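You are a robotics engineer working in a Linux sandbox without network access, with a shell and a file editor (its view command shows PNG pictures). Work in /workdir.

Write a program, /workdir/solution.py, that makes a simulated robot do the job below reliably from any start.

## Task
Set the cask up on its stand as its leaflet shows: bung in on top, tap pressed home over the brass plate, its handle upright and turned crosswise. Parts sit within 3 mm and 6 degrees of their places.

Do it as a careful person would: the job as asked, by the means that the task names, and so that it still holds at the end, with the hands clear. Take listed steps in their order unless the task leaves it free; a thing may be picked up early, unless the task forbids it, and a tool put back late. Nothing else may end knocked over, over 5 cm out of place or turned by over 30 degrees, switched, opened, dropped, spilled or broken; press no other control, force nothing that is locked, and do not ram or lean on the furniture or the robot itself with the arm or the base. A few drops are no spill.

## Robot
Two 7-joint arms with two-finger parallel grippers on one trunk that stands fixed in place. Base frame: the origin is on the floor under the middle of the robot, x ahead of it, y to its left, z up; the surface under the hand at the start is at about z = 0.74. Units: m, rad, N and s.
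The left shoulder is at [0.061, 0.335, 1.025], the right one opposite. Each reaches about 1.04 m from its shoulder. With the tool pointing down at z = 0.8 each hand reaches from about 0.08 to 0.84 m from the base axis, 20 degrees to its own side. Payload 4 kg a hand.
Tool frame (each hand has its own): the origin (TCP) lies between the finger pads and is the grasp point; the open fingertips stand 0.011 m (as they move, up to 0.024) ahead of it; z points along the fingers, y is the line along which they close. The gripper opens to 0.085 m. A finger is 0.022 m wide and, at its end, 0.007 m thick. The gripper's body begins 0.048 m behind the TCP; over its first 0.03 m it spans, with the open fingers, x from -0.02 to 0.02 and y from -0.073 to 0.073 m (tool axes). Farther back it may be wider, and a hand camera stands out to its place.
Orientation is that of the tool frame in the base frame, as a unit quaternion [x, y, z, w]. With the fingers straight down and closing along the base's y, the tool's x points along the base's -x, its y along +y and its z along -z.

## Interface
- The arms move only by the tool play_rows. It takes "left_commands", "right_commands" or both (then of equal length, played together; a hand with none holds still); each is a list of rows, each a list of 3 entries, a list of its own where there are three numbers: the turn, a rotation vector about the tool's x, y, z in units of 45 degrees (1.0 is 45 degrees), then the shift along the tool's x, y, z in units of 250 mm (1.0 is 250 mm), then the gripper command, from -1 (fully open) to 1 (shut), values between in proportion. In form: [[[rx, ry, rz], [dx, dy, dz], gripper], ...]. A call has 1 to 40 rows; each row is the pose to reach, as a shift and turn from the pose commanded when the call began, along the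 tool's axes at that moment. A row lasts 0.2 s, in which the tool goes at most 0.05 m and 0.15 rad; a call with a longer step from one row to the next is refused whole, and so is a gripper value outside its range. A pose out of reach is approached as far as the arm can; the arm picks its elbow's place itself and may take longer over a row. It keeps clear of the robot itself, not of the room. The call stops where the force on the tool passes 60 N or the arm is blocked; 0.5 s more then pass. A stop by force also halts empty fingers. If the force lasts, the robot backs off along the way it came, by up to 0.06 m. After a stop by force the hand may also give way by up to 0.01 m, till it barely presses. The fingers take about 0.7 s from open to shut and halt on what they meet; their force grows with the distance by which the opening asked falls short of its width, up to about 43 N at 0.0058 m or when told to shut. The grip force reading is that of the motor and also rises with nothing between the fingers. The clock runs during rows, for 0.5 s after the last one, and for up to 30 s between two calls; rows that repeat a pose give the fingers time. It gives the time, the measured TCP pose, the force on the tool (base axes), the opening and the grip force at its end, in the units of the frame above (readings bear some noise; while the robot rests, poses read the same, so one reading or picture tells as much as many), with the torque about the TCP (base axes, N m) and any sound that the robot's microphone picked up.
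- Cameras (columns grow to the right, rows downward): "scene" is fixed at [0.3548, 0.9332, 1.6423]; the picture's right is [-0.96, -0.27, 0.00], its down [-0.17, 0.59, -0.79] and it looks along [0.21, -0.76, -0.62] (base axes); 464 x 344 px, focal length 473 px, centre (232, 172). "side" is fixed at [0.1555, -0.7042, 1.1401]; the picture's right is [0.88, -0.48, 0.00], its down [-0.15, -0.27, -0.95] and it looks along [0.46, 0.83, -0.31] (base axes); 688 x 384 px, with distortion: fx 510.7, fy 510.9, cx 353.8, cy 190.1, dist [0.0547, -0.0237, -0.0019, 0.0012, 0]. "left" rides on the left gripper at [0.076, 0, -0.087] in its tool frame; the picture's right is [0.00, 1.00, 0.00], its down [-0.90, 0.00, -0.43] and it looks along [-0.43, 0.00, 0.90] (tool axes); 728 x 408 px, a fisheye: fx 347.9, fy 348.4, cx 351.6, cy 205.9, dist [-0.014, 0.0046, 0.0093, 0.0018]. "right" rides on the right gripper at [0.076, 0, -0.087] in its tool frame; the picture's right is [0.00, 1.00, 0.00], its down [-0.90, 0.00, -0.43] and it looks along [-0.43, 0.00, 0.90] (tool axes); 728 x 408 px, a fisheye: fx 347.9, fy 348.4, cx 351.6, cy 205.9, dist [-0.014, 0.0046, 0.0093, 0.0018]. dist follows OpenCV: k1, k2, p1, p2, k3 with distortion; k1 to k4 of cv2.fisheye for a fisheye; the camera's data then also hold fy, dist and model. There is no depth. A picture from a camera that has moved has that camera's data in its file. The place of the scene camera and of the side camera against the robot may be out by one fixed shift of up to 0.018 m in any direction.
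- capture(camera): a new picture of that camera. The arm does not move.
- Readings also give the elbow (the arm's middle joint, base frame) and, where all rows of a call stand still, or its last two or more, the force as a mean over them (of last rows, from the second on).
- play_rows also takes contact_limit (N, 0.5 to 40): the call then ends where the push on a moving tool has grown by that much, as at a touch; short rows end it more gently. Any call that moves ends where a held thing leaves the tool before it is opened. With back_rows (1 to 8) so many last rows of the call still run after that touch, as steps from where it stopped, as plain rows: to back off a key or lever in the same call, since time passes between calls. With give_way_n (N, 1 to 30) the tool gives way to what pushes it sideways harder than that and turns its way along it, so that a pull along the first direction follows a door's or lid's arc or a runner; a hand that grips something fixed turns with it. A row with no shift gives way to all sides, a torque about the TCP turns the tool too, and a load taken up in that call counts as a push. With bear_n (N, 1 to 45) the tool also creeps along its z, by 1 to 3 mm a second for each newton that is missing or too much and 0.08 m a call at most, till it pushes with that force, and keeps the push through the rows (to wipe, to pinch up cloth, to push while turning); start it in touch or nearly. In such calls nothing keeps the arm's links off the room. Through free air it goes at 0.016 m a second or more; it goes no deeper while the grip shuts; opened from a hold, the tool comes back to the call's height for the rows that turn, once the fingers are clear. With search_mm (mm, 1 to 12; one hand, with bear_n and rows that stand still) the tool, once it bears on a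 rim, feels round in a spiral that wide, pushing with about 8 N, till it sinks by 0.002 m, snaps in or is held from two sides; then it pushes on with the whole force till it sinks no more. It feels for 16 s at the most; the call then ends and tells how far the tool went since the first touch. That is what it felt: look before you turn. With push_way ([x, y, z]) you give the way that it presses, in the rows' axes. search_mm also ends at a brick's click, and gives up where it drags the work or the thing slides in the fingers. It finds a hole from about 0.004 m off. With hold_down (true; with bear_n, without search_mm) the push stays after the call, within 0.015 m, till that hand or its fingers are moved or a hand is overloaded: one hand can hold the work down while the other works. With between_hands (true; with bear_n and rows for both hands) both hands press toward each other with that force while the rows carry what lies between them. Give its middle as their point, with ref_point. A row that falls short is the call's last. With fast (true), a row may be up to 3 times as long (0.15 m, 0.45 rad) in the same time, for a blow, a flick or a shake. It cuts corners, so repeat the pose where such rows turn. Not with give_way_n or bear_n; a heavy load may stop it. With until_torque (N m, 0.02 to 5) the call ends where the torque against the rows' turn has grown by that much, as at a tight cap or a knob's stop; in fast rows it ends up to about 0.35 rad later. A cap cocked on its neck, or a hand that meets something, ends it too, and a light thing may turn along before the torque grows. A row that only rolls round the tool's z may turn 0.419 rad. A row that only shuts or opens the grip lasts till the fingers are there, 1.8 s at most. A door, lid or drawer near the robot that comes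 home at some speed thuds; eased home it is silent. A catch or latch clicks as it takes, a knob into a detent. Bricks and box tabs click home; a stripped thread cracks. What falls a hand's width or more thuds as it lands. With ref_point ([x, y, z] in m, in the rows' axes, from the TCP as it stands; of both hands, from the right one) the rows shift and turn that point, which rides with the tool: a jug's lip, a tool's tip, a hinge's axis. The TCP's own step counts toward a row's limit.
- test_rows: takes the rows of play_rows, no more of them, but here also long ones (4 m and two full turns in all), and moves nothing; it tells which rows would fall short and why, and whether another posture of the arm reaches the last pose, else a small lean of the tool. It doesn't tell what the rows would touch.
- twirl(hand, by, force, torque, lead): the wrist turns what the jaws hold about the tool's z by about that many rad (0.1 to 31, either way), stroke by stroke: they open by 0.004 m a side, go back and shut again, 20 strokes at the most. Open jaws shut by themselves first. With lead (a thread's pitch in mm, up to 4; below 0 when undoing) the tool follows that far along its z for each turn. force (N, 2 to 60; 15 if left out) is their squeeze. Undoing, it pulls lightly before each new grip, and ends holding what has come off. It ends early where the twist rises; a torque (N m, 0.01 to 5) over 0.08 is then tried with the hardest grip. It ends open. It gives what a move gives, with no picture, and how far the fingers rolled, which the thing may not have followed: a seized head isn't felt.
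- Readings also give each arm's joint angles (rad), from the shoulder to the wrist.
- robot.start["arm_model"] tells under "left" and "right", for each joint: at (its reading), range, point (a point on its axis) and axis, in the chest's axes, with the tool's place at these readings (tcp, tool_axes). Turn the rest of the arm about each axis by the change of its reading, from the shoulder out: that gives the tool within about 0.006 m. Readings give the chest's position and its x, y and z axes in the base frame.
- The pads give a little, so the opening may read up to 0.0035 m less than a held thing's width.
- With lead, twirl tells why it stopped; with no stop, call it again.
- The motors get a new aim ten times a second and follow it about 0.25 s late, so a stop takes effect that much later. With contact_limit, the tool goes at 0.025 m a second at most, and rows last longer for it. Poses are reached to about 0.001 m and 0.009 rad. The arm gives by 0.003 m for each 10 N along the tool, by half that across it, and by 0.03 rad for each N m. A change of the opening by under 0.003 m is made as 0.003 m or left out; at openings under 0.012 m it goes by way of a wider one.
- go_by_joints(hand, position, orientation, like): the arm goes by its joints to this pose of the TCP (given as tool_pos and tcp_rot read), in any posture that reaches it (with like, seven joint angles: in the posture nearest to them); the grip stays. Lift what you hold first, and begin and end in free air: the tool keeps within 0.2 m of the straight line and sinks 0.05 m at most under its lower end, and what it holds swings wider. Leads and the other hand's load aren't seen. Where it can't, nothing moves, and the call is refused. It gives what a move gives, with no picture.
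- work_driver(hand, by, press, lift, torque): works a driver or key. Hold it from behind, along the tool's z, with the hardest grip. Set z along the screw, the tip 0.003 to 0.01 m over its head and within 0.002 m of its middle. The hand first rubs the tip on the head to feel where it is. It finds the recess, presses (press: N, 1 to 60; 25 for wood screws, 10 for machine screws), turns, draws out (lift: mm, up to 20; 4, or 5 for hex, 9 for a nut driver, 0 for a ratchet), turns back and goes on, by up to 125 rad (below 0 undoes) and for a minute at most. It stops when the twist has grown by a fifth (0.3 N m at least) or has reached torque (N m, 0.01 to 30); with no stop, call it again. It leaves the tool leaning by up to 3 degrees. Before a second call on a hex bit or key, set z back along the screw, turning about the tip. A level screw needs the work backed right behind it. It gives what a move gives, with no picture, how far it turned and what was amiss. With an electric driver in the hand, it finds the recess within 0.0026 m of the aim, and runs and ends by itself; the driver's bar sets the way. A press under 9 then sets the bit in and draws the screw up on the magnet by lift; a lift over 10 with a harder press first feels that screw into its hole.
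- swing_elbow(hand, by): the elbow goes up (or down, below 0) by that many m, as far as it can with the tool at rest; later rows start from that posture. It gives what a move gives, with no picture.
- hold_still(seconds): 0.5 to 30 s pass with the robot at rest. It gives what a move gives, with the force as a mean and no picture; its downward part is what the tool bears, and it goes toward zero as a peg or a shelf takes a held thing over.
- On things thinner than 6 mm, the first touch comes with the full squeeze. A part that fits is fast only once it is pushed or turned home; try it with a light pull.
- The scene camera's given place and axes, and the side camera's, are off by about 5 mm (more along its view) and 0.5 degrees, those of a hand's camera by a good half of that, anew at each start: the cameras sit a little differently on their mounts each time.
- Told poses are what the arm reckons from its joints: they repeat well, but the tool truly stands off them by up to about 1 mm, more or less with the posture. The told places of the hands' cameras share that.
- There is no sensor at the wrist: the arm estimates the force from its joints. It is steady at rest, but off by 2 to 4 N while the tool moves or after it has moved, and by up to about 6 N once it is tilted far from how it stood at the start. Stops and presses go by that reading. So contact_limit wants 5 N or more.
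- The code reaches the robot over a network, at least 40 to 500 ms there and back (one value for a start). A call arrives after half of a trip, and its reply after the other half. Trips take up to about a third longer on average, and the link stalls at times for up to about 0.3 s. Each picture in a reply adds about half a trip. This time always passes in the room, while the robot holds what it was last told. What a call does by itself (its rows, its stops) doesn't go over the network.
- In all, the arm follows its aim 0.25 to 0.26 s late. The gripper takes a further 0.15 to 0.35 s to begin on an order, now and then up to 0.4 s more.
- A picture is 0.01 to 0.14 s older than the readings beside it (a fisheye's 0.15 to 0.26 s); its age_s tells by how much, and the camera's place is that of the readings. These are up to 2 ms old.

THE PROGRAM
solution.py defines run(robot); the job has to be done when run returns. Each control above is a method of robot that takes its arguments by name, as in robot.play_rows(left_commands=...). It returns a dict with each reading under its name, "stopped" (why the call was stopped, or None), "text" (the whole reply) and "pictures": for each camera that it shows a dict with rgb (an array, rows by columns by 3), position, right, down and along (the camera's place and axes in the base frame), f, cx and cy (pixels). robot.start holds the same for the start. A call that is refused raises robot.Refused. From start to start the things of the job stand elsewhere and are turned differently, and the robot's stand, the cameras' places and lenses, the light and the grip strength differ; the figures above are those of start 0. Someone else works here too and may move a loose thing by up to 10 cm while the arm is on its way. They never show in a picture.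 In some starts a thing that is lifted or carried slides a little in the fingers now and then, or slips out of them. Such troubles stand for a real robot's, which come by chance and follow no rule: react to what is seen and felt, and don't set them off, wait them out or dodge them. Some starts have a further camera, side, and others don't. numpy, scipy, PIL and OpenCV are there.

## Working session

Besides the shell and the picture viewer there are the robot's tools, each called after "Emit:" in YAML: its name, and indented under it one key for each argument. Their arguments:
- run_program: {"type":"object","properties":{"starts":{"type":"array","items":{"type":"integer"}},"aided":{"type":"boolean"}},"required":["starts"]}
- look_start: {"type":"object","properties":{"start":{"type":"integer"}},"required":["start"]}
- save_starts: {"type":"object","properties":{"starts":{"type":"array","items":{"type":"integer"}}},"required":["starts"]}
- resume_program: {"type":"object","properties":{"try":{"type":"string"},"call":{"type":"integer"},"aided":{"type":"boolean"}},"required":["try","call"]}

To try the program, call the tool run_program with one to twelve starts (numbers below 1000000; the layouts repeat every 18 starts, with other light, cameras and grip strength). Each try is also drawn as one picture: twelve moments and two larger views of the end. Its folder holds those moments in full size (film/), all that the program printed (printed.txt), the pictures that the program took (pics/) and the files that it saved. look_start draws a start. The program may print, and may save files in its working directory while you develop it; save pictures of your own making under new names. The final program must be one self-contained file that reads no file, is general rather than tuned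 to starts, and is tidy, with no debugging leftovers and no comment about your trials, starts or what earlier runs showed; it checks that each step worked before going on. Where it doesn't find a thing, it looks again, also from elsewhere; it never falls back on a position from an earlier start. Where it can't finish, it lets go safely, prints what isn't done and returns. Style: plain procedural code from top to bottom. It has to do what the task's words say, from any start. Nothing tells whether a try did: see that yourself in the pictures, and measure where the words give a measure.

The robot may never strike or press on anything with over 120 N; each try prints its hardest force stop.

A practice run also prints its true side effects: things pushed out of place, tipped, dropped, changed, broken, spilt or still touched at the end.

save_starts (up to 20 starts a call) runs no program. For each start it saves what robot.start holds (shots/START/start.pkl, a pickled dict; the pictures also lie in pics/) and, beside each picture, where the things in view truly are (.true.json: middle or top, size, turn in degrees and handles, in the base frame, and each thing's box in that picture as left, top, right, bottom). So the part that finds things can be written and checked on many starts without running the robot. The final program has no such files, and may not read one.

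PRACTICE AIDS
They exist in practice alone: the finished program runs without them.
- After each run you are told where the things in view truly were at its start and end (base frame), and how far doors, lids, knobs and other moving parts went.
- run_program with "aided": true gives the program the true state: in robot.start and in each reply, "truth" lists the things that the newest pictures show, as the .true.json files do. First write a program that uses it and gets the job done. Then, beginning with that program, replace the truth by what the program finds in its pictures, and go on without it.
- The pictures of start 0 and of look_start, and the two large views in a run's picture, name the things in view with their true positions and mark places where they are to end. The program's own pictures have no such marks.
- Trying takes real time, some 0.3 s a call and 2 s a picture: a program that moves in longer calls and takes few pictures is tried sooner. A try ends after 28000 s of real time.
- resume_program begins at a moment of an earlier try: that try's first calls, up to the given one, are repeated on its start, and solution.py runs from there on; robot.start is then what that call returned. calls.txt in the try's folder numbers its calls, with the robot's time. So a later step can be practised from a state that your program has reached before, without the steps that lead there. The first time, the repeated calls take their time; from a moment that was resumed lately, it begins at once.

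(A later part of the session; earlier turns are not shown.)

```bash
cd /workdir; cat src/e_motion.py src/f_room.py; cat w/dev.py w/t30.py; cat w/hook.py
```

```text
# ---------------------------------------------------------------- moving

class Trouble(Exception):
    """A step did not go as it should."""


def note(reply):
    """Takes over a reply's readings; held parts ride with their hand."""
    now.update(reply)
    if 'out of reach' in reply['text']:
        now['stopped'] = now['stopped'] or 'a pose is out of reach'
    if 'tap' in world and 'snap' in reply['text']:
        snapped.add('tap')
    for hand, (name, grasp, _) in held.items():
        world[name] = tool(hand) @ grasp


def tool(hand):
    pose = shift(bias[hand] + now[hand + '_tool_pos'])
    pose[:3, :3] = Rotation.from_quat(now[hand + '_tcp_rot']).as_matrix()
    return pose


def force(hand):
    return vec(*now[hand + '_wrist_force'])


def width(hand):
    return now[hand + '_width']


def shoulder(hand):
    return vec(0.06, 0.335 * SIDE[hand], 1.025)


def wrist_yaw(hand, poses):
    """The yaw of tool poses, counted within the range of that wrist."""
    yaw = np.degrees(np.arctan2(-poses[..., 1, 0] - poses[..., 0, 1], poses[..., 1, 1] - poses[..., 0, 0]))
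    return (yaw - 115 * SIDE[hand] + 180) % 360 + 115 * SIDE[hand] - 180


def wrist_angles(hand, pose):
    """A tool pose's yaw, and its lean as a rotation vector."""
    yaw = wrist_yaw(hand, pose)
    return yaw, Rotation.from_matrix((pose @ DOWN @ turn(Z, -yaw))[:3, :3]).as_rotvec()


def between(hand, a, b, share):
    (yaw_a, lean_a), (yaw_b, lean_b) = wrist_angles(hand, a), wrist_angles(hand, b)
    upright = placed(turn(Z, yaw_a + share * (yaw_b - yaw_a)) @ DOWN, a[:3, 3])
    return nudged(upright, np.r_[share * (b[:3, 3] - a[:3, 3]), lean_a + share * (lean_b - lean_a)])


def stretch(hand, a, b, pace):
    """How many rows it takes from a to b, at pace m a row."""
    (yaw_a, lean_a), (yaw_b, lean_b) = wrist_angles(hand, a), wrist_angles(hand, b)
    angle = np.radians(abs(yaw_b - yaw_a)) + np.linalg.norm(lean_b - lean_a)
    return int(np.ceil(max(apart(a, b)[0] / pace, angle / min(0.14, 7 * pace)) - 1e-6))


def as_rows(start, poses, opening):
    twists = [difference(np.eye(4), inverse(start) @ pose) for pose in poses]
    grip = float(np.clip(1 - 2 * opening / WIDE, -1, 1))
    return [[(t[3:] / (np.pi / 4)).tolist(), (t[:3] / 0.25).tolist(), grip] for t in twists]


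def drive(ways, pace=0.04, rest=0):
    """Takes each hand's aim through its list of poses, both in step. Returns whether nothing stopped it."""
    rows = {hand: [] for hand in ways}
    for leg in range(max(map(len, ways.values()))):
        ends = {hand: (([aim[hand]] + way)[leg], way[leg]) for hand, way in ways.items()}
        count = max(stretch(hand, a, b, pace) for hand, (a, b) in ends.items())
        for hand, (a, b) in ends.items():
            rows[hand] += [between(hand, a, b, (k + 1) / count) for k in range(count)]
    rows = {hand: poses + ways[hand][-1:] * max(rest, not poses) for hand, poses in rows.items()}
    for first in range(0, max(map(len, rows.values())), 40):
        note(robot.play_rows(**{hand + '_commands': as_rows(aim[hand], poses[first:first + 40], asked[hand])
                                for hand, poses in rows.items()}))
        if now['stopped']:
            aim.update({hand: tool(hand) for hand in SIDE})
            return False
        aim.update({hand: poses[first:first + 40][-1] for hand, poses in rows.items()})
    return True


def lost_touch():
    """Whether the last stop came from a hand that holds no part and only lost touch with something."""
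    return any('(%s hand): the held thing' % hand in now['stopped'] for hand in SIDE if hand not in held)


def move(hand, *poses, pace=0.04):
    """Moves a hand through free air and checks that it arrives."""
    if not keeps_clear(hand, poses, 0.005):
        raise Trouble("the other arm is in the %s hand's way" % hand)
    if not (drive({hand: list(poses)}, pace) or lost_touch() and drive({hand: list(poses)}, pace)):
        raise Trouble('the %s arm was stopped: %s' % (hand, now['stopped']))
    off, angle = apart(tool(hand), poses[-1])
    if off > 0.006 or angle > 4:
        raise Trouble('the %s hand did not reach its pose' % hand)


def settle(hand, pose, within=0.0003, tries=4):
    """Corrects a hand's aim till the hand is measured at the pose."""
    for _ in range(tries):
        off, angle = apart(tool(hand), pose)
        if off < within and angle < 600 * within:
            break
        if not drive({hand: [nudged(aim[hand], difference(tool(hand), pose))]}, pace=0.005):
            raise Trouble('the %s arm was stopped: %s' % (hand, now['stopped']))


def jaws(hand, opening):
    asked[hand] = opening
    drive({hand: [aim[hand]]}, rest=4)


def reachable(hand, poses, margin=0.03):
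    """Whether the arm can follow these poses from where it is, with that margin to the other arm."""
    if not keeps_clear(hand, poses, margin):
        return False
    legs = [(a, b, stretch(hand, a, b, 0.04)) for a, b in zip([aim[hand]] + poses, poses)]
    share, rows = min(1, (39 - len(legs)) / (1 + sum(count for _, _, count in legs))), []
    for a, b, count in legs:
        rows += [between(hand, a, b, part) for part in np.linspace(0, 1, 2 + int(share * count))[1:]]
    try:
        reply = robot.test_rows(**{hand + '_commands': as_rows(aim[hand], rows, asked[hand])})
    except robot.Refused:
        return False
    return 'fall short' not in reply['text']


def look(hand):
    note(robot.hold_still(seconds=0.5))
    picture = robot.capture(camera=hand)['pictures'][hand]
    return make_view(hand, picture, {h: (shift(-bias[h]) @ tool(h), width(h)) for h in SIDE})


def viewpoint(target, yaw, lean, away):
    """The tool pose from which its camera sees the target in the upper middle of the picture."""
    pose = turn(Z, yaw) @ turn(Y, -lean) @ DOWN
    return placed(pose, target - apply(pose, vec(0.076, 0, -0.087) + away * vec(-0.33, 0, 0.944)))


def arm_axes(hand, angles):
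    """For these joint angles: a point on each joint's axis, the axes, and the TCP (about the chest)."""
    model, pose, points, axes = robot.start['arm_model'][hand], np.eye(4), [], []
    for point, axis, change in zip(np.array(model['point']), unit(np.array(model['axis'])), angles - model['at']):
        points.append(apply(pose, point))
        axes.append(pose[:3, :3] @ axis)
        pose = pose @ shift(point) @ turn(axis, np.degrees(change)) @ shift(-point)
    return np.array(points), np.array(axes), apply(pose, vec(*model['tcp']))


def swings(hand, push):
    """For the heights to which the elbow can swing: the load of that push on the wrist's weak joints, and the rise."""
    low, high = np.array(robot.start['arm_model'][hand]['range']).T
    start = vec(*now[hand + '_joint angles'])
    height = arm_axes(hand, start)[0][3, 2]
    for sense in (1, -1):
        angles = start
        for _ in range(120):
            points, axes, tcp = arm_axes(hand, angles)
            margin = min(*(angles - low), *(high - angles))
            if margin < -0.03 or points[3, 2] < -0.05:
                break
            speeds = np.cross(axes, tcp - points)
            torques = speeds @ push + np.cross(axes, (tcp + points[5]) / 2 - points) @ (-12 * Z)
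            yield max(7.5, *np.abs(torques[4:6])) + 10 * max(0, 0.2 - margin), points[3, 2] - height
            swing = np.linalg.svd(np.c_[speeds, axes].T)[2][-1]
            rate = swing[:3] @ np.cross(axes[:3], points[3] - points[:3])[:, 2]
            angles = angles + 0.02 * sense * np.sign(rate) * swing


def brace(hand, push):
    """Swings the elbow to where the wrist's two weak joints share that push best. Returns their load (N m)."""
    for _ in range(2):
        _, rise = min(swings(hand, push), key=lambda swing: swing[0] + abs(swing[1]))
        if abs(rise) > 0.004:
            note(robot.swing_elbow(hand=hand, by=float(rise)))
    return next(swings(hand, push), (np.inf,))[0]


# ---------------------------------------------------------------- keeping clear

@cache
def hand_points(millimetres):
    """Points on the surface of a hand with that opening."""
    points = []
    for middle, half in hand_boxes(millimetres / 1000):
        step = 0.005 if max(half) < 0.02 else 0.016
        lattice = np.stack(np.meshgrid(*[np.linspace(-1, 1, 2 + int(2 * h / step)) for h in half]), -1).reshape(-1, 3)
        points.append(middle + lattice[np.abs(lattice).max(1) > 0.999] * half)
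    return np.vstack(points)


def gaps(pose, opening, ignore=(), load=None):
    """The room between a hand at this pose (with a load: its name and grasp) and each thing."""
    points = hand_points(round(opening * 1000))
    if load:
        points = np.vstack([points, apply(load[1], EDGES[kind(load[0])][:, :3])])
    points = apply(pose, points)
    room = {'table': points[:, 2].min() - TABLE}
    for name, place in world.items():
        if name not in ignore:
            near = points[points[:, 2] < 0.81] if name in ('board', 'plinth') else points
            if SIZE[kind(name)] < 0.1:
                near = points[np.linalg.norm(points - place[:3, 3], axis=1) < SIZE[kind(name)] + 0.03]
            room[name] = distance(name, apply(inverse(place), near)).min() if len(near) else 0.03
    return room


def tightness(*rooms):
    """A cost for passing close to things; infinite where the hand would touch one."""
    least = [min(room.get(name, 1) for room in rooms) for name in set().union(*rooms)]
    return np.inf if min(least) < 0.001 else sum(3 * max(0, 1 - gap / 0.007) ** 2 for gap in least)


def arm_room(hand, pose):
    """The least room between a hand at this pose and the other arm."""
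    facing = tool(other(hand))
    wrist = apply(facing, -0.31 * Z)
    forearm = now[other(hand) + '_elbow'] - wrist
    points = apply(pose, hand_points(round(1000 * width(hand))))
    local = apply(inverse(facing), points)
    return min(rod_distance(points - wrist, unit(forearm), 0, np.linalg.norm(forearm), 0.06).min(),
               *[box_distance(local, *solid).min() for solid in hand_boxes(width(other(hand)))])


def keeps_clear(hand, poses, margin):
    """Whether a hand on its way through these poses stays that far from the other arm, or as far as it is now."""
    margin = min(margin, arm_room(hand, aim[hand]) - 0.002)
    return all(arm_room(hand, between(hand, a, b, share)) > margin for a, b in zip([aim[hand], *poses], poses)
               for share in np.linspace(0, 1, 2 + stretch(hand, a, b, 0.03))[1:])


def room_for(hand, pose):
    """The least room between a hand at this pose, with what it holds, and the things or the other arm."""
    load = held.get(hand)
    opening = width(hand) if load else max(width(hand), asked[hand])
    return min(arm_room(hand, pose), *gaps(pose, opening, load[:1] if load else (), load).values())


def drawn_in(hand, pose, reach=0.71):
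    """The pose, moved level toward the shoulder if the wrist would be beyond that reach."""
    arm = apply(pose, -0.31 * Z) - shoulder(hand)
    inward = max(0, np.linalg.norm(arm[:2]) - np.sqrt(max(0, reach ** 2 - arm[2] ** 2)))
    return shift(*(-inward * unit(arm[:2])), 0) @ pose


def ascent(hand, pose, height):
    """Two poses that lead from a pose up to that height: straight up, then inward where the arm is too short."""
    arm = apply(pose, -0.31 * Z) - shoulder(hand)
    reach, rise = max(0.72, np.linalg.norm(arm)), max(0, height - pose[2, 3])
    plumb = np.clip(np.sqrt(max(0, reach ** 2 - arm[:2] @ arm[:2])) - arm[2], 0, rise)
    return [shift(0, 0, plumb) @ pose, drawn_in(hand, shift(0, 0, rise) @ pose, reach)]


def route(hand, start, end):
    """The lowest way from start to end that rises, crosses clear of everything and comes down.

    A part is carried as low as it can be: it gains height only as it crosses.
    """
    top = max(start[2, 3], end[2, 3])
    ramps = np.arange(max(start[2, 3], 0.86), top - 0.01, 0.02) if hand in held else ()
    for height in (*ramps, *np.arange(top, max(top, 1.0) + 0.01, 0.02)):
        up, down = ascent(hand, start, height), ascent(hand, end, height)[::-1]
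        count, margin = 1 + stretch(hand, up[1], down[0], 0.025), 0.022 if height < top else 0.014
        if all(room_for(hand, between(hand, up[1], down[0], k / count)) > margin for k in range(count + 1)):
            break
    return up + down + [end]


def travel(hand, end, pace=0.04):
    """Takes a hand over the parts to a pose, by another posture of the arm if need be."""
    way = route(hand, aim[hand], end)
    if not reachable(hand, way):
        park(hand)
        way = route(hand, aim[hand], end)
        if not reachable(hand, way):
            raise Trouble('the %s hand cannot get where it is needed' % hand)
    move(hand, *way, pace=pace)


def park(hand):
    """Takes a hand out of the way, and its arm into the posture from which it has the most freedom.

    With a part in it, the hand stays over the board.
    """
    spot = on_board(0, 0.22 * SIDE[hand], 0.275) if hand in held else (0.45, 0.05 + 0.38 * SIDE[hand], 1.06)
    pose = shift(spot) @ turn(Z, 70 * SIDE[hand]) @ DOWN
    for _ in range(6):
        if apart(aim[hand], pose)[0] < 0.01 or drive({hand: route(hand, aim[hand], pose)}):
            break
        if 'out of reach' not in now['stopped'] and not lost_touch():
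            raise Trouble('the %s arm was stopped: %s' % (hand, now['stopped']))
        if tool(hand)[2, 3] > 0.98:
            break
        drive({hand: [placed(between(hand, aim[hand], pose, 0.15), aim[hand][:3, 3])]})
    off, angle = apart(tool(hand), pose)
    astray = off > 0.003 or angle > 1.2 or np.abs(now[hand + '_joint angles'] - POSTURE).max() > 0.45
    if astray and tool(hand)[2, 3] > 0.98:
        with suppress(robot.Refused):
            note(robot.go_by_joints(hand=hand, position=(pose[:3, 3] - bias[hand]).tolist(), like=POSTURE.tolist(),
                                    orientation=Rotation.from_matrix(pose[:3, :3]).as_quat().tolist()))
            aim[hand] = tool(hand) if now['stopped'] else pose
    if apart(tool(hand), pose)[0] > 0.02:
        raise Trouble('the %s hand cannot get out of the way' % hand)


def other(hand):
    return 'left' if hand == 'right' else 'right'
import sys,glob,pickle,json,time
sys.path.insert(0,'/workdir/w')
from mont import mont
for f in sorted(glob.glob('/workdir/src/[a-y]_*.py')): exec(compile(open(f).read(),f,'exec'))
np.set_printoptions(precision=4,suppress=True,linewidth=170)
mount.update(left=np.eye(4),right=np.eye(4)); bias.update(left=np.zeros(3),right=np.zeros(3))
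def toolof(r,h):
    T=np.eye(4); T[:3,:3]=Rotation.from_quat(r[h+'_tcp_rot']).as_matrix(); T[:3,3]=r[h+'_tool_pos']; return T
CM=np.eye(4); _a=np.radians(25.55); CM[:3,:3]=np.array([[0,1,0],[-np.cos(_a),0,-np.sin(_a)],[-np.sin(_a),0,np.cos(_a)]]).T; CM[:3,3]=[0.076,0,-0.0865]
def lv(f,h='right',w=None):
    d=pickle.load(open(glob.glob('/workdir/runs/'+f.replace('/','*/')+'.pkl')[0],'rb'))
    v=make_view(h,d['pic'],None,w if w is not None else d['r'].get(h+'_width',0.085)); v['tool']=v['told']@inverse(CM); v['truth']=d.get('truth'); return v
def draw(v,names=None,s=2,crop=None):
    im=cv2.resize(np.clip(v['image'],0,255).astype(np.uint8)[:,:,::-1],None,fx=s,fy=s,interpolation=cv2.INTER_CUBIC)
    for n in names or world:
        P,T=visible_outline(v,n,world[n])
        if len(P)==0: continue
        q,nn,o,st=match_edges(v,P,T,2)
        for a,b,c in zip(q,o,st):
            cv2.circle(im,tuple(np.round(((a+0.5)*s-0.5)*16).astype(int)),16,(0,255,0) if c>0.5 and abs(b)<1.3 else (0,0,255),-1,cv2.LINE_AA,4)
    if crop is not None:
        c=project(v,world[crop[0]][:3,3]); r=crop[1]*s; im=cv2.getRectSubPix(im,(2*r,2*r),tuple((c*s).tolist()))
    return im
def ps(T): return '%s %s'%(np.round(T[:3,3]*1000,2),np.round(np.degrees(Rotation.from_matrix(T[:3,:3]).as_rotvec()),2))
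def groups(views,name,span=2):
    """mean miss (mm) per edge group as a best shift vector, for tuning sizes"""
    k=kind(name); keep=EDGES[k],SHAPES[k]
    items=[('e',e) for e in keep[1][0]]+[('s',s) for s in keep[1][1]]
    for t,e in items:
        EDGES[k]=e if t=='e' else keep[0][:0]; SHAPES[k]=(keep[1][0],[e] if t=='s' else [])
        J=[];O=[]
        for v in views:
            pose=v.get('pose',world[name])
            P,T=visible_outline(v,name,pose)
            if len(P)<1: continue
            q,n,o,st=match_edges(v,P,T,span)
            pull=np.stack([((project(v,P+1e-5*a)-q)*n).sum(1)/1e-5 for a in(X,Y,Z)],1)@pose[:3,:3]
            L=apply(inverse(pose),P)
            if t=='s': rad=unit(L-np.outer(L@e[0],e[0]))
            elif np.ptp(e[:,3:6],axis=0).max()>1: rad=unit(L-e[:,:3].mean(0)); ax=unit(np.cross(e[0,3:6],e[3,3:6])); rad=unit(rad-np.outer(rad@ax,ax))
            else: rad=0*L
            ok=st>0.6; J.append(np.c_[pull,(pull*rad).sum(1)][ok]/1000); O.append(o[ok])
        if J and sum(map(len,O))>8:
            J=np.vstack(J);O=np.concatenate(O); x=np.zeros(4)
            for it in range(5):
                W=J.T/(1+((O-J@x)/0.6)**2); x=np.linalg.solve(W@J+np.eye(4)*1.0,W@O)
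            if t=='s' or len(e)>3: print('  ',t,np.round(e[:,:3].mean(0)*1000,1) if t=='e' else (e[1].mean(),e[2].mean()),'n',len(O),'dxyz,dr',np.round(x,2),'rms %.2f'%np.std(O-J@x))
    EDGES[k],SHAPES[k]=keep
def load(run):
    V=[]
    for f in sorted(glob.glob('/workdir/runs/%s/v[0-9]*.pkl'%run)):
        d=pickle.load(open(f,'rb')); p=d['pic']; p['rgb']=cv2.imdecode(p['rgb'],1)
        v=make_view(d['hand'],p,d['tool'],d['w'])
        for k in('truth','world','mount','held','clock'): v[k]=d[k]
        v['bias']=d.get('bias',dict(bias)); v['carried']={x[0]:d['world'][x[0]] for x in d['held'].values()}
        v['n']=len(V); V.append(v)
    return V
def from_truth(V):
    W={}
    for v in V:
        cr=sorted([t for t in v['truth'] if 'cradle' in t['name']],key=lambda t:t['centre'][0])
        for t in v['truth']:
            k=t['name'].split()[-1]; T=shift(t['centre'])@turn(Z,t['yaw']+90)
            if k=='cradle':
                if len(cr)==2: W['near cradle' if t is cr[0] else 'far cradle']=T
            elif 'cask work board'==t['name']: W[k]=shift(0,0,-0.011)@T
            elif k=='handle' and t['tilt']>60: W[k]=shift(t['centre'])@turn(Z,t['yaw']+90)@turn(Y,-90)
            elif t['name']=='cask leaflet': W[k]=T@shift(-0.0965,0,-0.133)
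            elif k in SHAPES and k not in('leaflet','board'): W[k]=T
    return W
def rgb(v): return np.clip(v['image'],0,255).astype(np.uint8)[:,:,::-1].copy()

def start_views(i):
    s=pickle.load(open('/workdir/shots/%d/start.pkl'%i,'rb')); V=[]
    for h in SIDE:
        v=make_view(h,s['pictures'][h],{k:(toolof(s,k),0.085) for k in SIDE}); V.append(v)
        v['truth']=json.load(open('/workdir/shots/%d/pics/000_%s.true.json'%(i,h)))['things']+json.load(open('/workdir/shots/%d/pics/000_scene.true.json'%i))['things']
        v['truth']=list({(t['name'],tuple(t['centre'])):t for t in v['truth']}.values())
    return V

def state(v):
    for a,k in((world,'world'),(mount,'mount'),(held,'held'),(bias,'bias')): a.clear(); a.update(v[k])

class Lazy:
    def __init__(s,run): s.run=glob.glob('/workdir/runs/%s*'%run)[0]
    def __getitem__(s,n):
        d=pickle.load(open('%s/v%03d.pkl'%(s.run,n),'rb')); p=d['pic']; p['rgb']=cv2.imdecode(p['rgb'],1)
        v=d['view']; v['image']=cv2.GaussianBlur(np.asarray(p['rgb'],np.float32),(0,0),0.6)
        for k in('truth','world','mount','held','clock','bias'): v[k]=d[k]
        v['n']=n; return v
exec(open('/workdir/w/dev.py').read())
R=Lazy('050_start28'); V=[R[i] for i in (57,58,59)]; state(V[-1])
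print(ps(inverse(world['board'])@world['handle']))
ims=[draw(v,['handle'],s=3,crop=('handle',55)) for v in V]
cv2.imwrite('w/m1.png',np.hstack(ims))
GRIPS['handle']+=[(Y,(0,0,-0.006),0.0094),(Z,(0,0,0),0.049)]
frames,spans=grip_frames('handle')
for hand in ['right']:
  c=awkwardness(hand,world['handle']@frames)
  for i in np.argsort(c)[:16]:
    o=grip_options('handle',frames[i],spans[i])
    hold=frames[i]@shift(0,0,0.003-finger_reach(spans[i]))
    print(i,spans[i],'%.1f'%c[i],len(o),min([x[0] for x in o]+[99]),{k:round(g*1000,1) for k,g in gaps(world['handle']@hold,spans[i]+0.008).items() if g<0.004})


import pickle as _pk, time, traceback
_n=[0]; LOG=open('log.txt','w',buffering=1)
def L(*a): print('%.0f'%now.get('clock',0),*a,file=LOG)
def r1(v,k=1000): return np.round(np.asarray(v)*k,1).tolist()
_look=look
def look(hand):
    v=_look(hand); r=robot.cap; p=r['pictures'][hand]; v['truth']=r.get('truth'); v['n']=_n[0]
    _pk.dump({'pic':{'rgb':cv2.imencode('.png',p['rgb'])[1]},'view':{k:x for k,x in v.items() if k!='image'},'bias':dict(bias),'truth':r.get('truth'),'world':dict(world),'mount':dict(mount),'held':dict(held),'clock':now['clock']},open('v%03d.pkl'%_n[0],'wb'))
    _n[0]+=1
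    return v
def vs_truth(views,name):
    T=[t for v in views for t in v['truth'] or [] if t['name'].split()[-1]==kind(name)]
    if not T: return ''
    t=min(T[::-1],key=lambda t:round(np.linalg.norm(world[name][:3,3]-t['centre']),2))
    return 'err %s tilt %s'%(r1(world[name][:3,3]-t['centre']),t['tilt'])
def ps(T): return '%s %s'%(np.round(T[:3,3]*1000,1).tolist(),np.round(np.degrees(Rotation.from_matrix(T[:3,:3]).as_rotvec()),1).tolist())
def tw(t): return '%s %s'%(r1(t[:3]),r1(t[3:],57.3))
def extra(r): return [l for l in r['text'].split('\n') if not l.startswith(('left_','right_','chest','clock')) and 'joints allow' not in l and l.strip()]
class Spy:
    def __init__(s,r): s.r=r; s.start=r.start; s.Refused=r.Refused; s.last=''; s.calls=0
    def __getattr__(s,n):
        f=getattr(s.r,n)
        def g(**k):
            try: o=f(**k)
            except s.Refused as e: L('REFUSED',n,e); raise
            s.calls+=1
            if n=='capture': s.cap=o
            if n=='test_rows': s.last=o['text']
            elif n!='capture':
                x=[l[:150] for l in o['text'].split('\n') if l.startswith(('heard','stopped')) or 'out of reach' in l]
                if n=='go_by_joints': L('  joints',k['hand'],np.round(now[k['hand']+'_joint angles'],1).tolist())
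                if x or o['stopped']: L('    !!',s.calls,x or o['stopped'])
            return o
        return g
def wrap(name,after=None,before=None):
    f=globals()[name]
    def g(*a,**k):
        b=before(*a,**k) if before else None; t=time.time()
        o=f(*a,**k)
        if after: L(after(o,b,time.time()-t,*a,**k))
        return o
    globals()[name]=g
_fit=fit; LAST={}
def fit(*a,**k):
    s=_fit(*a,**k); LAST.update(s); return s
wrap('search',lambda o,b,t,views,name,*a,**k:'  search %s: %.2f (%d views, %.0fs)'%(name,o,len(views),t))
wrap('refit',lambda o,b,t,views,name,*a,**k:'  refit %s v%s %s %.2f d %s %s'%(name,[v['n'] for v in views][-3:],o,LAST.get(name,0),tw(difference(b,world[name])),vs_truth(views,name)),lambda views,name,*a,**k:world[name])
wrap('choose_grasp',lambda o,b,t,name,*a:'plan %s %.0fs '%(name,t)+('none' if not o else '%s open %.0f hold %s pick yaw %.0f %s goal yaw %.0f %s'%(o[0],o[3]*1000,r1(inverse(o[1])[:3,3]),*[x for P in(world[name],o[4]) for y,l in [wrist_angles(o[0],P@inverse(o[1]))] for x in (y,r1(l[:2],57.3))])))
wrap('check_grip',lambda o,b,t,hand,views:'  grip v%s %.2f %.0fs w %.1f d %s %s'%([v['n'] for v in views],LAST[held[hand][0]],t,1000*width(hand),tw(difference(b,held[hand][1])),vs_truth(views,held[hand][0])),lambda hand,views:held[hand][1])
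wrap('advance',lambda o,b,t,hand,way,length,*a:'  advance %s gone %.1f of %.1f lag %s F %s moved %s'%(hand,o*1000,length*1000,r1(aim[hand][:3,3]-tool(hand)[:3,3]),r1(force(hand),1),r1(tool(hand)[:3,3]-b[:3,3])),lambda hand,*a:tool(hand))
wrap('misfit',lambda o,b,t,name:'MISFIT %s %.1f mm %.1f deg %s'%(name,o[0]*1000,o[1],r1(apply(inverse(seat(name)),world[name][:3,3]))))
wrap('reachable',lambda o,b,t,hand,poses,*a:'  reach %s %s'%(hand,o or robot.last[:200]))
VERB=[False]
_drive=drive
def drive(ways,pace=0.04,rest=0):
    o=_drive(ways,pace,rest)
    if len(ways)==2 and pace<0.01: L('    two',*['%s p %s lag %s F %s'%(h[0],r1(tool(h)[:3,3]),r1(aim[h][:3,3]-tool(h)[:3,3]),r1(force(h),1)) for h in SIDE])
    return o
_print=print
def print(*a,**k):
    if 'file' not in k: L('PRINT',*a)
    if a and a[0]=='Setback:' and not isinstance(a[1],Trouble): L(traceback.format_exc())
    if a and a[0]=='Setback:': L('   at',*['%s %s q%s'%(h[0],r1(tool(h)[:3,3]),np.round(now[h+'_joint angles'],1).tolist()) for h in SIDE])
    _print(*a,**k)
_run=run
def run(r):
    t=time.time()
    try: _run(Spy(r))
    except Exception: L(traceback.format_exc()); print('CRASH',traceback.format_exc()[-600:])
    print('%.0f s robot, %.0f s real, done %s setbacks %s'%(now['clock'],time.time()-t,len(done),setbacks))
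def truth_line(v):
    T={}
    for t in v.get('truth') or []: T.setdefault(t['name'].split()[-1][:4],[]).append(t)
    if 'plin' not in T: return ''
    B=T['plin'][0]['centre']
    return 'B %s y%.0f | '%([round(c*1000) for c in B[:2]],T['plin'][0]['yaw'])+' '.join('%s%s y%.0f t%.0f'%(n,[round((c-b)*1000) for c,b in zip(t['centre'],B[:2]+[0])],t['yaw'],t['tilt']) for n in ('cask','tap','hand','bung') for t in T.get(n,[]) if np.linalg.norm(np.subtract(t['centre'],B))<0.17 and t['centre'][2]>0.82)
wrap('measure_in_place',lambda o,b,t,views,name:'SEATED %s %s'%(name,truth_line(views[-1])))
_ph=squeeze_tap
def capy(hand,d):
    P,A_,tcp=arm_axes(hand,vec(*now[hand+'_joint angles'])); u=np.cross(A_,tcp-P)@d; g=np.cross(A_,(tcp+P[5])/2-P)@(-12*Z)
    return [round((9-np.sign(u[i])*g[i])/(abs(u[i])+1e-3)) for i in (4,5)]
def squeeze_tap():
    FS.clear(); c=capy('right',-X),capy('left',X); _ph(); L('PRESS snap',bool(snapped),'forces',FS[-5:],'cap',c)
FS=[]
_note=note
def note(r):
    _note(r)
    if 'left_wrist_force' in r: FS.append((round(r['right_wrist_force'][0]),round(r['left_wrist_force'][0])))

wrap('brace',lambda o,b,t,hand,push:'  brace %s %s -> %s q %s'%(hand,b,now[hand+'_elbow'],now[hand+'_joint angles']),lambda hand,push:now[hand+'_elbow'])
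wrap('press_bung',lambda o,b,t:'BUNG pressed, max F %s'%max(FZ[-22:]))
FZ=[]
_note2=note
def note(r):
    _note2(r)
    if 'left_wrist_force' in r: FZ.append(max(r['right_wrist_force'][2],r['left_wrist_force'][2]))

_drive2=drive
def drive(ways,pace=0.04,rest=0):
    if len(ways)==1 and pace>=0.01:
        (h,poses),=ways.items()
        r=min(arm_room(h,between(h,a,b,s)) for a,b in zip([aim[h],*poses],poses) for s in np.linspace(0,1,2+stretch(h,a,b,0.03)))
        if r<0.035: L('    ARM %s %.0f mm in %s'%(h,r*1000,'<'.join(f.name for f in traceback.extract_stack()[-2:-6:-1] if f.name not in('g','move'))))
    return _drive2(ways,pace,rest)
_kc=keeps_clear
def keeps_clear(hand,poses,margin):
    o=_kc(hand,poses,margin)
    if not o: robot.last='NOT CLEAR of other arm %.3f'%margin
    return o
```

```bash
cd /workdir; cat src/a_geom.py; sed -n 1,230p src/b_shapes.py; cat src/j_cask.py
```

```text
"""Sets the counter cask up as its leaflet shows: cradles, cask, tap, handle, bung.

Every part is found in the hand cameras' pictures by fitting its outline. Poses are 4 x 4
matrices in the base frame; a part's own frame has its origin in the middle of its box and
its axes as they lie in the finished assembly (x from the tap toward the far head, z up).
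"""
from contextlib import suppress
from functools import cache
import heapq
from itertools import product

import cv2
import numpy as np
from scipy.linalg import block_diag
from scipy.spatial.transform import Rotation

X, Y, Z = np.eye(3)
TABLE = 0.74
WIDE = 0.085
SIDE = {'right': -1, 'left': 1}
POSTURE = np.array([-0.53, 0.25, -0.52, 1.55, 0.12, 1.36, 1.92])    # the joint angles of an arm that waits

robot = None    # the robot's interface
now = {}        # its latest readings
aim = {}        # the pose last asked of each hand
asked = {}      # the opening last asked of each gripper
bias = {}       # the shift that makes each arm's readings agree with the right arm's
mount = {}      # the correction of each hand camera's told place
world = {}      # the pose of every part found so far
held = {}       # hand -> (part, the part's pose in the tool frame, its width between the pads)
done = {}       # the parts that are in place, each with its pose on what bears it
snapped = set()  # the parts that were heard to snap home
doubted = set()  # the parts that have to be looked for again
setbacks = []   # for each trouble or detour, the step that was due
chance = np.random.default_rng(0)


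# ---------------------------------------------------------------- poses

def vec(*values):
    return np.array(values, float)


def unit(v):
    return v / (np.linalg.norm(v, axis=-1, keepdims=True) + 1e-12)


def shift(*offset):
    pose = np.eye(4)
    pose[:3, 3] = np.ravel(offset)
    return pose


def turn(axis, degrees):
    pose = np.eye(4)
    pose[:3, :3] = Rotation.from_rotvec(np.radians(degrees) * axis).as_matrix()
    return pose


def inverse(pose):
    return np.linalg.inv(pose)


def apply(pose, points):
    return points @ pose[:3, :3].T + pose[:3, 3]


def placed(pose, position):
    """The same orientation at another position."""
    pose = pose.copy()
    pose[:3, 3] = position
    return pose


def nudged(pose, twist):
    """The pose shifted by twist[:3] and turned about its origin by twist[3:] (base axes)."""
    pose = pose.copy()
    pose[:3, :3] = Rotation.from_rotvec(twist[3:]).as_matrix() @ pose[:3, :3]
    pose[:3, 3] += twist[:3]
    return pose


def difference(a, b):
    """The twist that takes pose a to pose b."""
    return np.r_[b[:3, 3] - a[:3, 3], Rotation.from_matrix(b[:3, :3] @ a[:3, :3].T).as_rotvec()]


def apart(a, b):
    """How far two poses are apart, in m and degrees."""
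    twist = difference(a, b)
    return np.linalg.norm(twist[:3]), np.degrees(np.linalg.norm(twist[3:]))


def heading(pose):
    return np.degrees(np.arctan2(pose[1, 0], pose[0, 0]))


DOWN = turn(Y, 180)


# ---------------------------------------------------------------- the parts' shapes

SLOTS = (0.07, -0.01)
# the leaflet's steps: each part, what it goes into and its place there
STEPS = {
    'first cradle': ('plinth', shift(SLOTS[0], 0, 0.027)),
    'second cradle': ('plinth', shift(SLOTS[1], 0, 0.027)),
    'cask': ('plinth', shift(0.03, 0, 0.089)),
    'tap': ('cask', shift(-0.0785, 0, 0)),
    'handle': ('tap', shift(-0.0092, 0, 0.004)),
    'bung': ('cask', shift(0, 0, 0.054)),
}
# which way a part goes in, and how far
ENTRY = {'cradle': (-Z, 0.013), 'tap': (X, 0.019), 'handle': (-Z, 0.032), 'bung': (-Z, 0.015)}
PRESSED = ('tap', 'bung')
# the turns that leave a part looking the same
TWINS = {'cradle': [np.eye(4), turn(Z, 180)], 'cask': [np.eye(4)], 'tap': [np.eye(4), turn(X, 180)],
         'handle': [np.eye(4), turn(Z, 180)], 'bung': [turn(Z, a) for a in range(0, 360, 45)]}
ARC_RADIUS, ARC_MIDDLE = 0.054, 0.0617
# the holders and rails that are fixed on the board: middle and half sizes
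FIXTURES = ([((-0.085, -0.23, 0.016), (0.013, 0.013, 0.011)), ((-0.085, -0.3, 0.01), (0.018, 0.018, 0.005))]
            + [((x, -0.2, 0.009), (0.0035, 0.025, 0.004)) for x in (0.0197, 0.0403, 0.0947, 0.1153)]
            + [((0, y, 0.008), (0.045, 0.004, 0.003)) for y in (0.19, 0.25)])


def belly(x):
    """The cask's radius along its axis."""
    return 0.055 - 0.0088 * (x / 0.075) ** 2


def straight(a, b, face1, face2, step, rounding=0.0):
    """Samples of an edge as rows: point, tangent, the two faces' normals, rounding."""
    count = max(2, int(np.linalg.norm(b - a) / step))
    points = a + np.outer((np.arange(count) + 0.7) / (count + 0.4), b - a)
    return np.c_[points, np.tile(np.r_[unit(b - a), face1, face2, rounding], (count, 1))]


def circle(middle, axis, radius, step, face1, face2=None, rounding=0.0):
    """Samples of a round edge. A face is given as (outward, along the axis)."""
    count = max(16, int(2 * np.pi * radius / step))
    angle = np.arange(count)[:, None] * 2 * np.pi / count
    out = np.cos(angle) * Y + np.sin(angle) * np.cross(axis, Y)
    faces = [unit(f[0] * out + f[1] * axis) for f in (face1, face2 or face1)]
    return np.c_[middle + radius * out, np.cross(axis, out), faces[0], faces[1], np.full(count, rounding)]


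def box(middle, half, step, rounding=0.0):
    half, edges = vec(*half) - rounding, []
    for along, first, second in ((X, Y, Z), (Y, Z, X), (Z, X, Y)):
        for a in (first, -first):
            for b in (second, -second):
                corner = middle + (a + b) * half
                edges.append(straight(corner - along * half, corner + along * half, a, b, step, rounding))
    return edges


def plinth_edges():
    edges = box(vec(0, 0, 0), (0.105, 0.07, 0.009), 0.008)
    edges.append(circle(vec(-0.076, 0, 0.0096), Z, 0.022, 0.004, (0, 1)))
    for x in SLOTS:
        corners = [vec(x + a * 0.0064, b * 0.0504, 0.009) for a, b in ((-1, -1), (1, -1), (1, 1), (-1, 1))]
        edges += [straight(corners[i - 1], corners[i], Z, Z, 0.004) for i in range(4)]
    return edges


def cradle_edges():
    horn = np.arccos((ARC_MIDDLE - 0.031) / ARC_RADIUS)
    arc = [(ARC_RADIUS * np.sin(a), ARC_MIDDLE - ARC_RADIUS * np.cos(a)) for a in np.linspace(horn, -horn, 13)]
    profile = [vec(0, y, z) for y, z in [(-0.05, -0.031), (0.05, -0.031), (0.05, 0.031)] + arc + [(-0.05, 0.031)]]
    faces = [unit(np.cross(profile[i] - profile[i - 1], X)) for i in range(len(profile))]
    edges = []
    for i, corner in enumerate(profile):
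        edges += [straight(profile[i - 1] + 0.006 * s, corner + 0.006 * s, faces[i], s, 0.004) for s in (X, -X)]
        following = faces[(i + 1) % len(faces)]
        if faces[i] @ following < 0.9:
            edges.append(straight(corner - 0.006 * X, corner + 0.006 * X, faces[i], following, 0.003))
    return edges


def cask_edges():
    edges = []
    for s in (1, -1):
        for x in (0.024, 0.034, 0.062, 0.074):
            edges.append(circle(s * x * X, X, belly(x), 0.006, (1, s * 3.1 * x)))
        edges.append(circle(s * 0.0745 * X, X, 0.0455, 0.006, (1, s * 0.2), (0, s), 0.0005))
        edges.append(circle(s * 0.075 * X, X, 0.0398, 0.008, (0, s)))
    hole = circle(vec(0, 0, 0), Z, 0.0103, 0.0012, (0, 1))
    hole[:, 2] = np.sqrt(belly(hole[:, 0]) ** 2 - hole[:, 1] ** 2) - 0.0002
    return edges + [hole, circle(-0.0684 * X, X, 0.007, 0.0012, (0, -1))]


def tap_edges():
    return box(vec(-0.0095, 0, 0), (0.0195, 0.011, 0.011), 0.003) + [
        circle(vec(-0.0092, 0, s * 0.011), Z, 0.0052, 0.0015, (0, s)) for s in (1, -1)] + [
        circle(0.027 * X, X, 0.0051, 0.003, (1, 0), (0, 1), 0.0015)]


def handle_edges():
    return box(vec(0, 0, 0.0162), (0.0063, 0.0177, 0.0087), 0.002, 0.002) + [
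        circle(-0.0222 * Z, Z, 0.0027, 0.002, (1, 0), (0, -1), 0.002)]


def bung_edges():
    return [circle(0.0128 * Z, Z, 0.014, 0.002, (1, 0), (0, 1), 0.002),
            circle(-0.0002 * Z, Z, 0.014, 0.002, (1, 0), (0, -1), 0.002),
            circle(-0.012 * Z, Z, 0.008, 0.002, (1, 0), (0, -1), 0.002)]


def board_edges():
    return [e for e in box(vec(0, 0, 0), (0.1643, 0.3843, 0.005), 0.015) if e[:, 2].min() > 0]


def leaflet_edges():
    corners = [vec(x, y, z) for x, y, z in ((0, -0.21, 0), (0, 0.21, 0), (0.1345, 0.21, 0.265), (0.1345, -0.21, 0.265))]
    return [straight(corners[i - 1], corners[i], Z, Z, 0.012) for i in range(4)]


def round_side(axis, stations, radius):
    """The side of a turned piece: its axis, stations along it, and the radius and slope at each."""
    radius = np.broadcast_to(radius, stations.shape)
    return axis, stations, radius, np.gradient(radius, stations)


STAVES = np.linspace(-0.072, 0.072, 25)
SHAPES = {
    'board': (board_edges(), []),
    'leaflet': (leaflet_edges(), []),
    'plinth': (plinth_edges(), []),
    'cradle': (cradle_edges(), []),
    'cask': (cask_edges(), [round_side(X, STAVES, belly(STAVES))]),
    'tap': (tap_edges(), [round_side(X, np.linspace(0.012, 0.026, 6), 0.0066)]),
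    'handle': (handle_edges(), [round_side(Z, np.linspace(-0.021, 0.005, 14), 0.0047)]),
    'bung': (bung_edges(), [round_side(Z, np.linspace(0.001, 0.012, 6), 0.016),
                            round_side(Z, np.linspace(-0.011, -0.004, 4), 0.01)]),
}
EDGES = {name: np.vstack(shape[0]) for name, shape in SHAPES.items()}
SIZE = {name: np.linalg.norm(edges[:, :3], axis=1).max() for name, edges in EDGES.items()}


def kind(name):
    return name.split()[-1]


def due():
    """The first step that is still to do."""
    return next((name for name in STEPS if name not in done), 'last check')


def box_distance(points, middle, half):
    q = np.abs(points - middle) - half
    return np.linalg.norm(np.maximum(q, 0), axis=-1) + np.minimum(q.max(-1), 0)


def rod_distance(points, axis, start, end, radius):
    along = points @ axis
    across = np.linalg.norm(points - along[..., None] * axis, axis=-1)
    return box_distance(np.stack([along, across], -1), ((start + end) / 2, 0), ((end - start) / 2, radius))


def distance(name, points):
    """The signed distance from points in a part's own frame to its surface."""
    name = kind(name)
    if name == 'board':
        solids = FIXTURES + [((0, 0, 0), (0.1643, 0.3843, 0.005))]
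        return np.min([box_distance(points, *solid) for solid in solids], 0)
    if name == 'leaflet':
        return np.maximum(box_distance(points, (0.1, 0, 0.13), (0.1, 0.21, 0.135)), points @ vec(-0.892, 0, 0.453))
    if name == 'plinth':
        return box_distance(points, 0, (0.105, 0.07, 0.009))
    if name == 'cradle':
        hollow = ARC_RADIUS - np.hypot(points[..., 1], points[..., 2] - ARC_MIDDLE)
        return np.maximum(box_distance(points, 0, (0.006, 0.05, 0.031)), hollow)
    if name == 'cask':
        length, across = np.abs(points[..., 0]), np.hypot(points[..., 1], points[..., 2])
        solid = np.maximum(length - 0.075, across - belly(np.minimum(length, 0.075)))
        return np.maximum(solid, np.minimum(length - 0.0684, 0.0398 - across))
    if name == 'tap':
        return np.minimum(box_distance(points, (-0.0095, 0, 0), (0.0195, 0.011, 0.011)),
                          rod_distance(points, X, 0, 0.027, 0.0051) - 0.0015)
    if name == 'handle':
        return np.minimum(box_distance(points, (0, 0, 0.0162), (0.0043, 0.0157, 0.0067)) - 0.002,
                          rod_distance(points, Z, -0.0222, 0.01, 0.0027) - 0.002)
    return np.minimum(rod_distance(points, Z, -0.0002, 0.0128, 0.014) - 0.002,
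                      rod_distance(points, Z, -0.012, 0, 0.008) - 0.002)


def outline(name, eye):
    """The edges of a part that show from eye (in its own frame): points and tangents."""
    edges = EDGES[kind(name)]
    sight = unit(eye - edges[:, :3])
    first, second = (sight * edges[:, 6:9]).sum(1), (sight * edges[:, 9:12]).sum(1)
    rounded = edges[:, 12] > 0
    shows = np.where(rounded, first * second < 0, np.maximum(first, second) > 0.12)
    edges, sight = edges[shows], sight[shows]
    out = unit(np.cross(edges[:, 3:6], sight))
    out *= np.sign((out * (edges[:, 6:9] + edges[:, 9:12])).sum(1, keepdims=True))
    points, tangents = [edges[:, :3] + edges[:, 12:] * out], [edges[:, 3:6]]
    for axis, stations, radius, slope in SHAPES[kind(name)][1]:
        radial = eye - (eye @ axis) * axis
        cosine = (radius + slope * (eye @ axis - stations)) / (np.linalg.norm(radial) + 1e-9)
        grazes = np.abs(cosine) < 0.95
        for side in (1, -1):
            out = (np.outer(cosine[grazes], unit(radial))
                   + np.outer(side * np.sqrt(1 - cosine[grazes] ** 2), np.cross(axis, unit(radial))))
            points.append(np.outer(stations[grazes], axis) + radius[grazes, None] * out)
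            tangents.append(unit(np.cross(out - np.outer(slope[grazes], axis), eye - points[-1])))
    points, tangents = np.vstack(points), np.vstack(tangents)
    rays = points[:, None] + unit(eye - points)[:, None] * np.geomspace(0.001, 0.08, 14)[:, None]
    free = distance(name, rays).min(1) > -0.0003
    return points[free], tangents[free]


def finger_reach(opening):
    """How far the fingertips stand ahead of the TCP."""
    return np.sqrt(0.0565 ** 2 - (opening / 2 - 0.005) ** 2) - 0.0315


def hand_boxes(opening):
    """Boxes (middle, half sizes) round a gripper, its wrist and its camera, in the tool frame."""
    tip, inner = finger_reach(opening), opening / 2
    boxes = [((0, 0, -0.064), (0.02, max(0.064, inner + 0.031), 0.016)),
             ((0, 0, -0.215), (0.047, 0.047, 0.137)),
             ((0.083, 0, -0.101), (0.024, 0.022, 0.024)),
             ((0.06, 0, -0.17), (0.035, 0.046, 0.025))]
    for s in (1, -1):
        boxes += [((0, s * (inner + 0.004), tip - 0.019), (0.011, 0.004, 0.019)),
                  ((0, s * (inner + 0.011), tip - 0.026), (0.008, 0.004, 0.014)),
                  ((0, s * (inner + 0.011), tip - 0.054), (0.019, 0.012, 0.016)),
                  ((0, s * (inner + 0.028), tip - 0.06), (0.014, 0.008, 0.012))]
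    return boxes


# ---------------------------------------------------------------- carrying the cask

def level(pose):
    """The cask's pose without its roll."""
    return placed(turn(Z, heading(pose)), pose[:3, 3])


def roll(pose):
    return np.degrees(np.arctan2(pose[2, 1], pose[2, 2]))


def cupping(frame, away):
    """The poses of both hands under the cask's flanks, that far from its axis."""
    return {hand: frame @ shift(0, side * away, -0.006) @ turn(X, -37 * side) @ turn(Z, 90 * side) @ DOWN
            for hand, side in SIDE.items()}


def shifted(change, poses):
    return {hand: change @ pose for hand, pose in poses.items()}


def move_both(*stages, pace=0.04):
    """Moves both hands in step. Where the cask slips between them, they press again and go on."""
    for _ in range(5):
        pressing = {hand: aim[hand][:3, 3] - tool(hand)[:3, 3] for hand in SIDE}
        if drive({hand: [stage[hand] for stage in stages] for hand in SIDE}, pace):
            return
        stopped, slipped = now['stopped'], lost_touch()
        drive({hand: [shift(pressing[hand]) @ aim[hand]] for hand in SIDE}, 0.005)
        if not slipped:
            break
    raise Trouble('the arms were stopped: %s' % stopped)


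def squeeze():
    """How hard the hands press toward each other."""
    return (force('left') - force('right')) @ unit(tool('left')[:3, 3] - tool('right')[:3, 3]) / 2


def even_out(frame, tighter=0.0):
    """Corrects both aims till the hands stand evenly about the frame, or closes them in by tighter."""
    across = frame[:3, 1]
    errors = {hand: pose[:3, 3] - tool(hand)[:3, 3] for hand, pose in cupping(frame, 0).items()}
    common = 0 if tighter else (errors['left'] + errors['right']) @ across / 2
    move_both({hand: shift(errors[hand] + (common - side * tighter - errors[hand] @ across) * across) @ aim[hand]
               for hand, side in SIDE.items()}, pace=0.003)


def cupping_frame():
    """The lowest frame in which both hands have room under the cask; None after clearing a part away."""
    spin = np.clip(roll(world['cask']) / 2, -18, 18) if misfit('cask')[0] < 0.015 else 0
    options = []
    for higher, along in product((0, 0.005), (0, 0.004, -0.004)):
        frame = level(world['cask']) @ turn(X, spin) @ shift(along, 0, higher)
        rooms = [gaps(shift(0, 0, up) @ pose, 0.036, ['cask'])
                 for pose in cupping(frame, 0.081).values() for up in (0, 0.03)]
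        for name in STEPS:
            if name not in done and min(room.get(name, 1) for room in rooms) < 0.004:
                set_aside(name)
                return None
        least = min(0.002, *[gap for room in rooms for gap in room.values()])
        options.append((least - 0.1 * higher - 0.1 * abs(along), frame))
    return max(options, key=lambda option: option[0])[1]


def cup_cask(frame):
    """Takes the cask between both hands. Returns the frame in which they hold it."""
    asked.update(left=0.036, right=0.036)
    planned = world['cask']
    above = shifted(shift(0, 0, 0.08), cupping(frame, 0.085))
    ways = {hand: route(hand, aim[hand], above[hand]) for hand in SIDE}
    if not all(reachable(hand, ways[hand] + [cupping(frame, 0.06)[hand]], -np.inf) for hand in SIDE):
        raise Trouble('the cask lies beyond the reach of a hand')
    move_both(*[{hand: ways[hand][k] for hand in SIDE} for k in range(len(ways['left']))])
    views = [look(hand) for hand in SIDE]
    confirm(views, 'cask', loose(3, 1, 5, 3))
    for view in views:
        check_neighbours(view, 'cask')
    if apart(level(planned), level(world['cask']))[0] > 0.005:
        raise Trouble('the cask lies a little otherwise than planned')
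    frame, planned = level(world['cask']) @ inverse(level(planned)) @ frame, world['cask']
    move_both(shifted(shift(0, 0, 0.05), cupping(frame, 0.083)), cupping(frame, 0.081), pace=0.02)
    confirm([look(hand) for hand in SIDE], 'cask', loose(1, 0.5, 0.1, 0.3))
    if apart(planned, world['cask'])[0] > 0.004:
        raise Trouble('the cask has moved')
    idle = squeeze()
    move_both(cupping(frame, 0.073), pace=0.003)
    for _ in range(9):
        even_out(frame, 0.003)
        if squeeze() - idle > 14:
            return frame
    doubted.add('cask')
    raise Trouble('the hands did not meet the cask')


def bear(frame, change, pace=0.007):
    """Moves the cask and the frame in which the hands hold it. Returns the new frame and pictures from there."""
    move_both(shifted(change, aim), pace=pace)
    even_out(change @ frame)
    world['cask'] = change @ world['cask']
    views = [look(hand) for hand in SIDE]
    refit(views, 'cask', loose(3, 4, 2, 2))
    if squeeze() < 6:
        doubted.add('cask')
        raise Trouble('the cask has slipped out of the hands')
    return change @ frame, views


def toward_seat(frame, gap):
    """The change that brings the borne cask that high over its place, rolled upright as far as the hands can."""
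    lead = 0 if 'tap' in done else 0.6    # the hand that backs it against the tap's push rolls it a little
    spin = np.clip(roll(frame) - roll(world['cask']) + lead, -18, 18) - roll(frame)
    return shift(0, 0, gap) @ level(seat('cask')) @ turn(X, spin) @ inverse(level(world['cask']))


def lay_down():
    """Lowers the cask till the hands no longer bear it, and takes them away."""
    middle = world['cask'][:3, 3]
    floor = seat('cask')[2, 3] if misfit('cask')[0] < 0.05 else ground(middle[None])[0] + RESTS['cask'][0][1]
    borne = force('left')[2] + force('right')[2]
    for _ in np.arange(floor - 0.003, middle[2], 0.002):
        move_both(shifted(shift(0, 0, -0.002), aim), pace=0.002)
        if force('left')[2] + force('right')[2] - borne > 7:
            break
    world['cask'] = placed(world['cask'], (*middle[:2], floor))
    across = unit((tool('left')[:3, 3] - tool('right')[:3, 3]) * (1, 1, 0))
    for away in (0.0005, 0.011):
        move_both({hand: shift(side * away * across) @ tool(hand) for hand, side in SIDE.items()}, pace=0.004)
    move_both({hand: shift(0.004 * side * across + 0.07 * Z) @ aim[hand] for hand, side in SIDE.items()}, pace=0.02)


def carry_cask():
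    """Lifts the cask with both hands and lays it into the cradles, bung hole up."""
    frame = cupping_frame()
    if frame is None:
        return
    gap = 0.036 if misfit('cask')[0] > 0.015 else 0.008
    frame = cup_cask(frame)
    try:
        frame, views = bear(frame, shift(0, 0, seat('cask')[2, 3] + gap - world['cask'][2, 3]))
        for gap in (gap, 0.007, 0.004):
            frame, views = bear(frame, toward_seat(frame, gap), 0.007 if gap > 0.01 else 0.004)
            refit(views, 'plinth', loose(3, 0.5, 0.1, 1))
    finally:
        if squeeze() > 6:
            lay_down()
    views = [look(hand) for hand in SIDE]
    confirm(views, 'cask', loose(2, 1, 4, 1))
    confirm(views, 'plinth', loose(2, 0.5, 0.1, 1))
    check_seat('cask')
```

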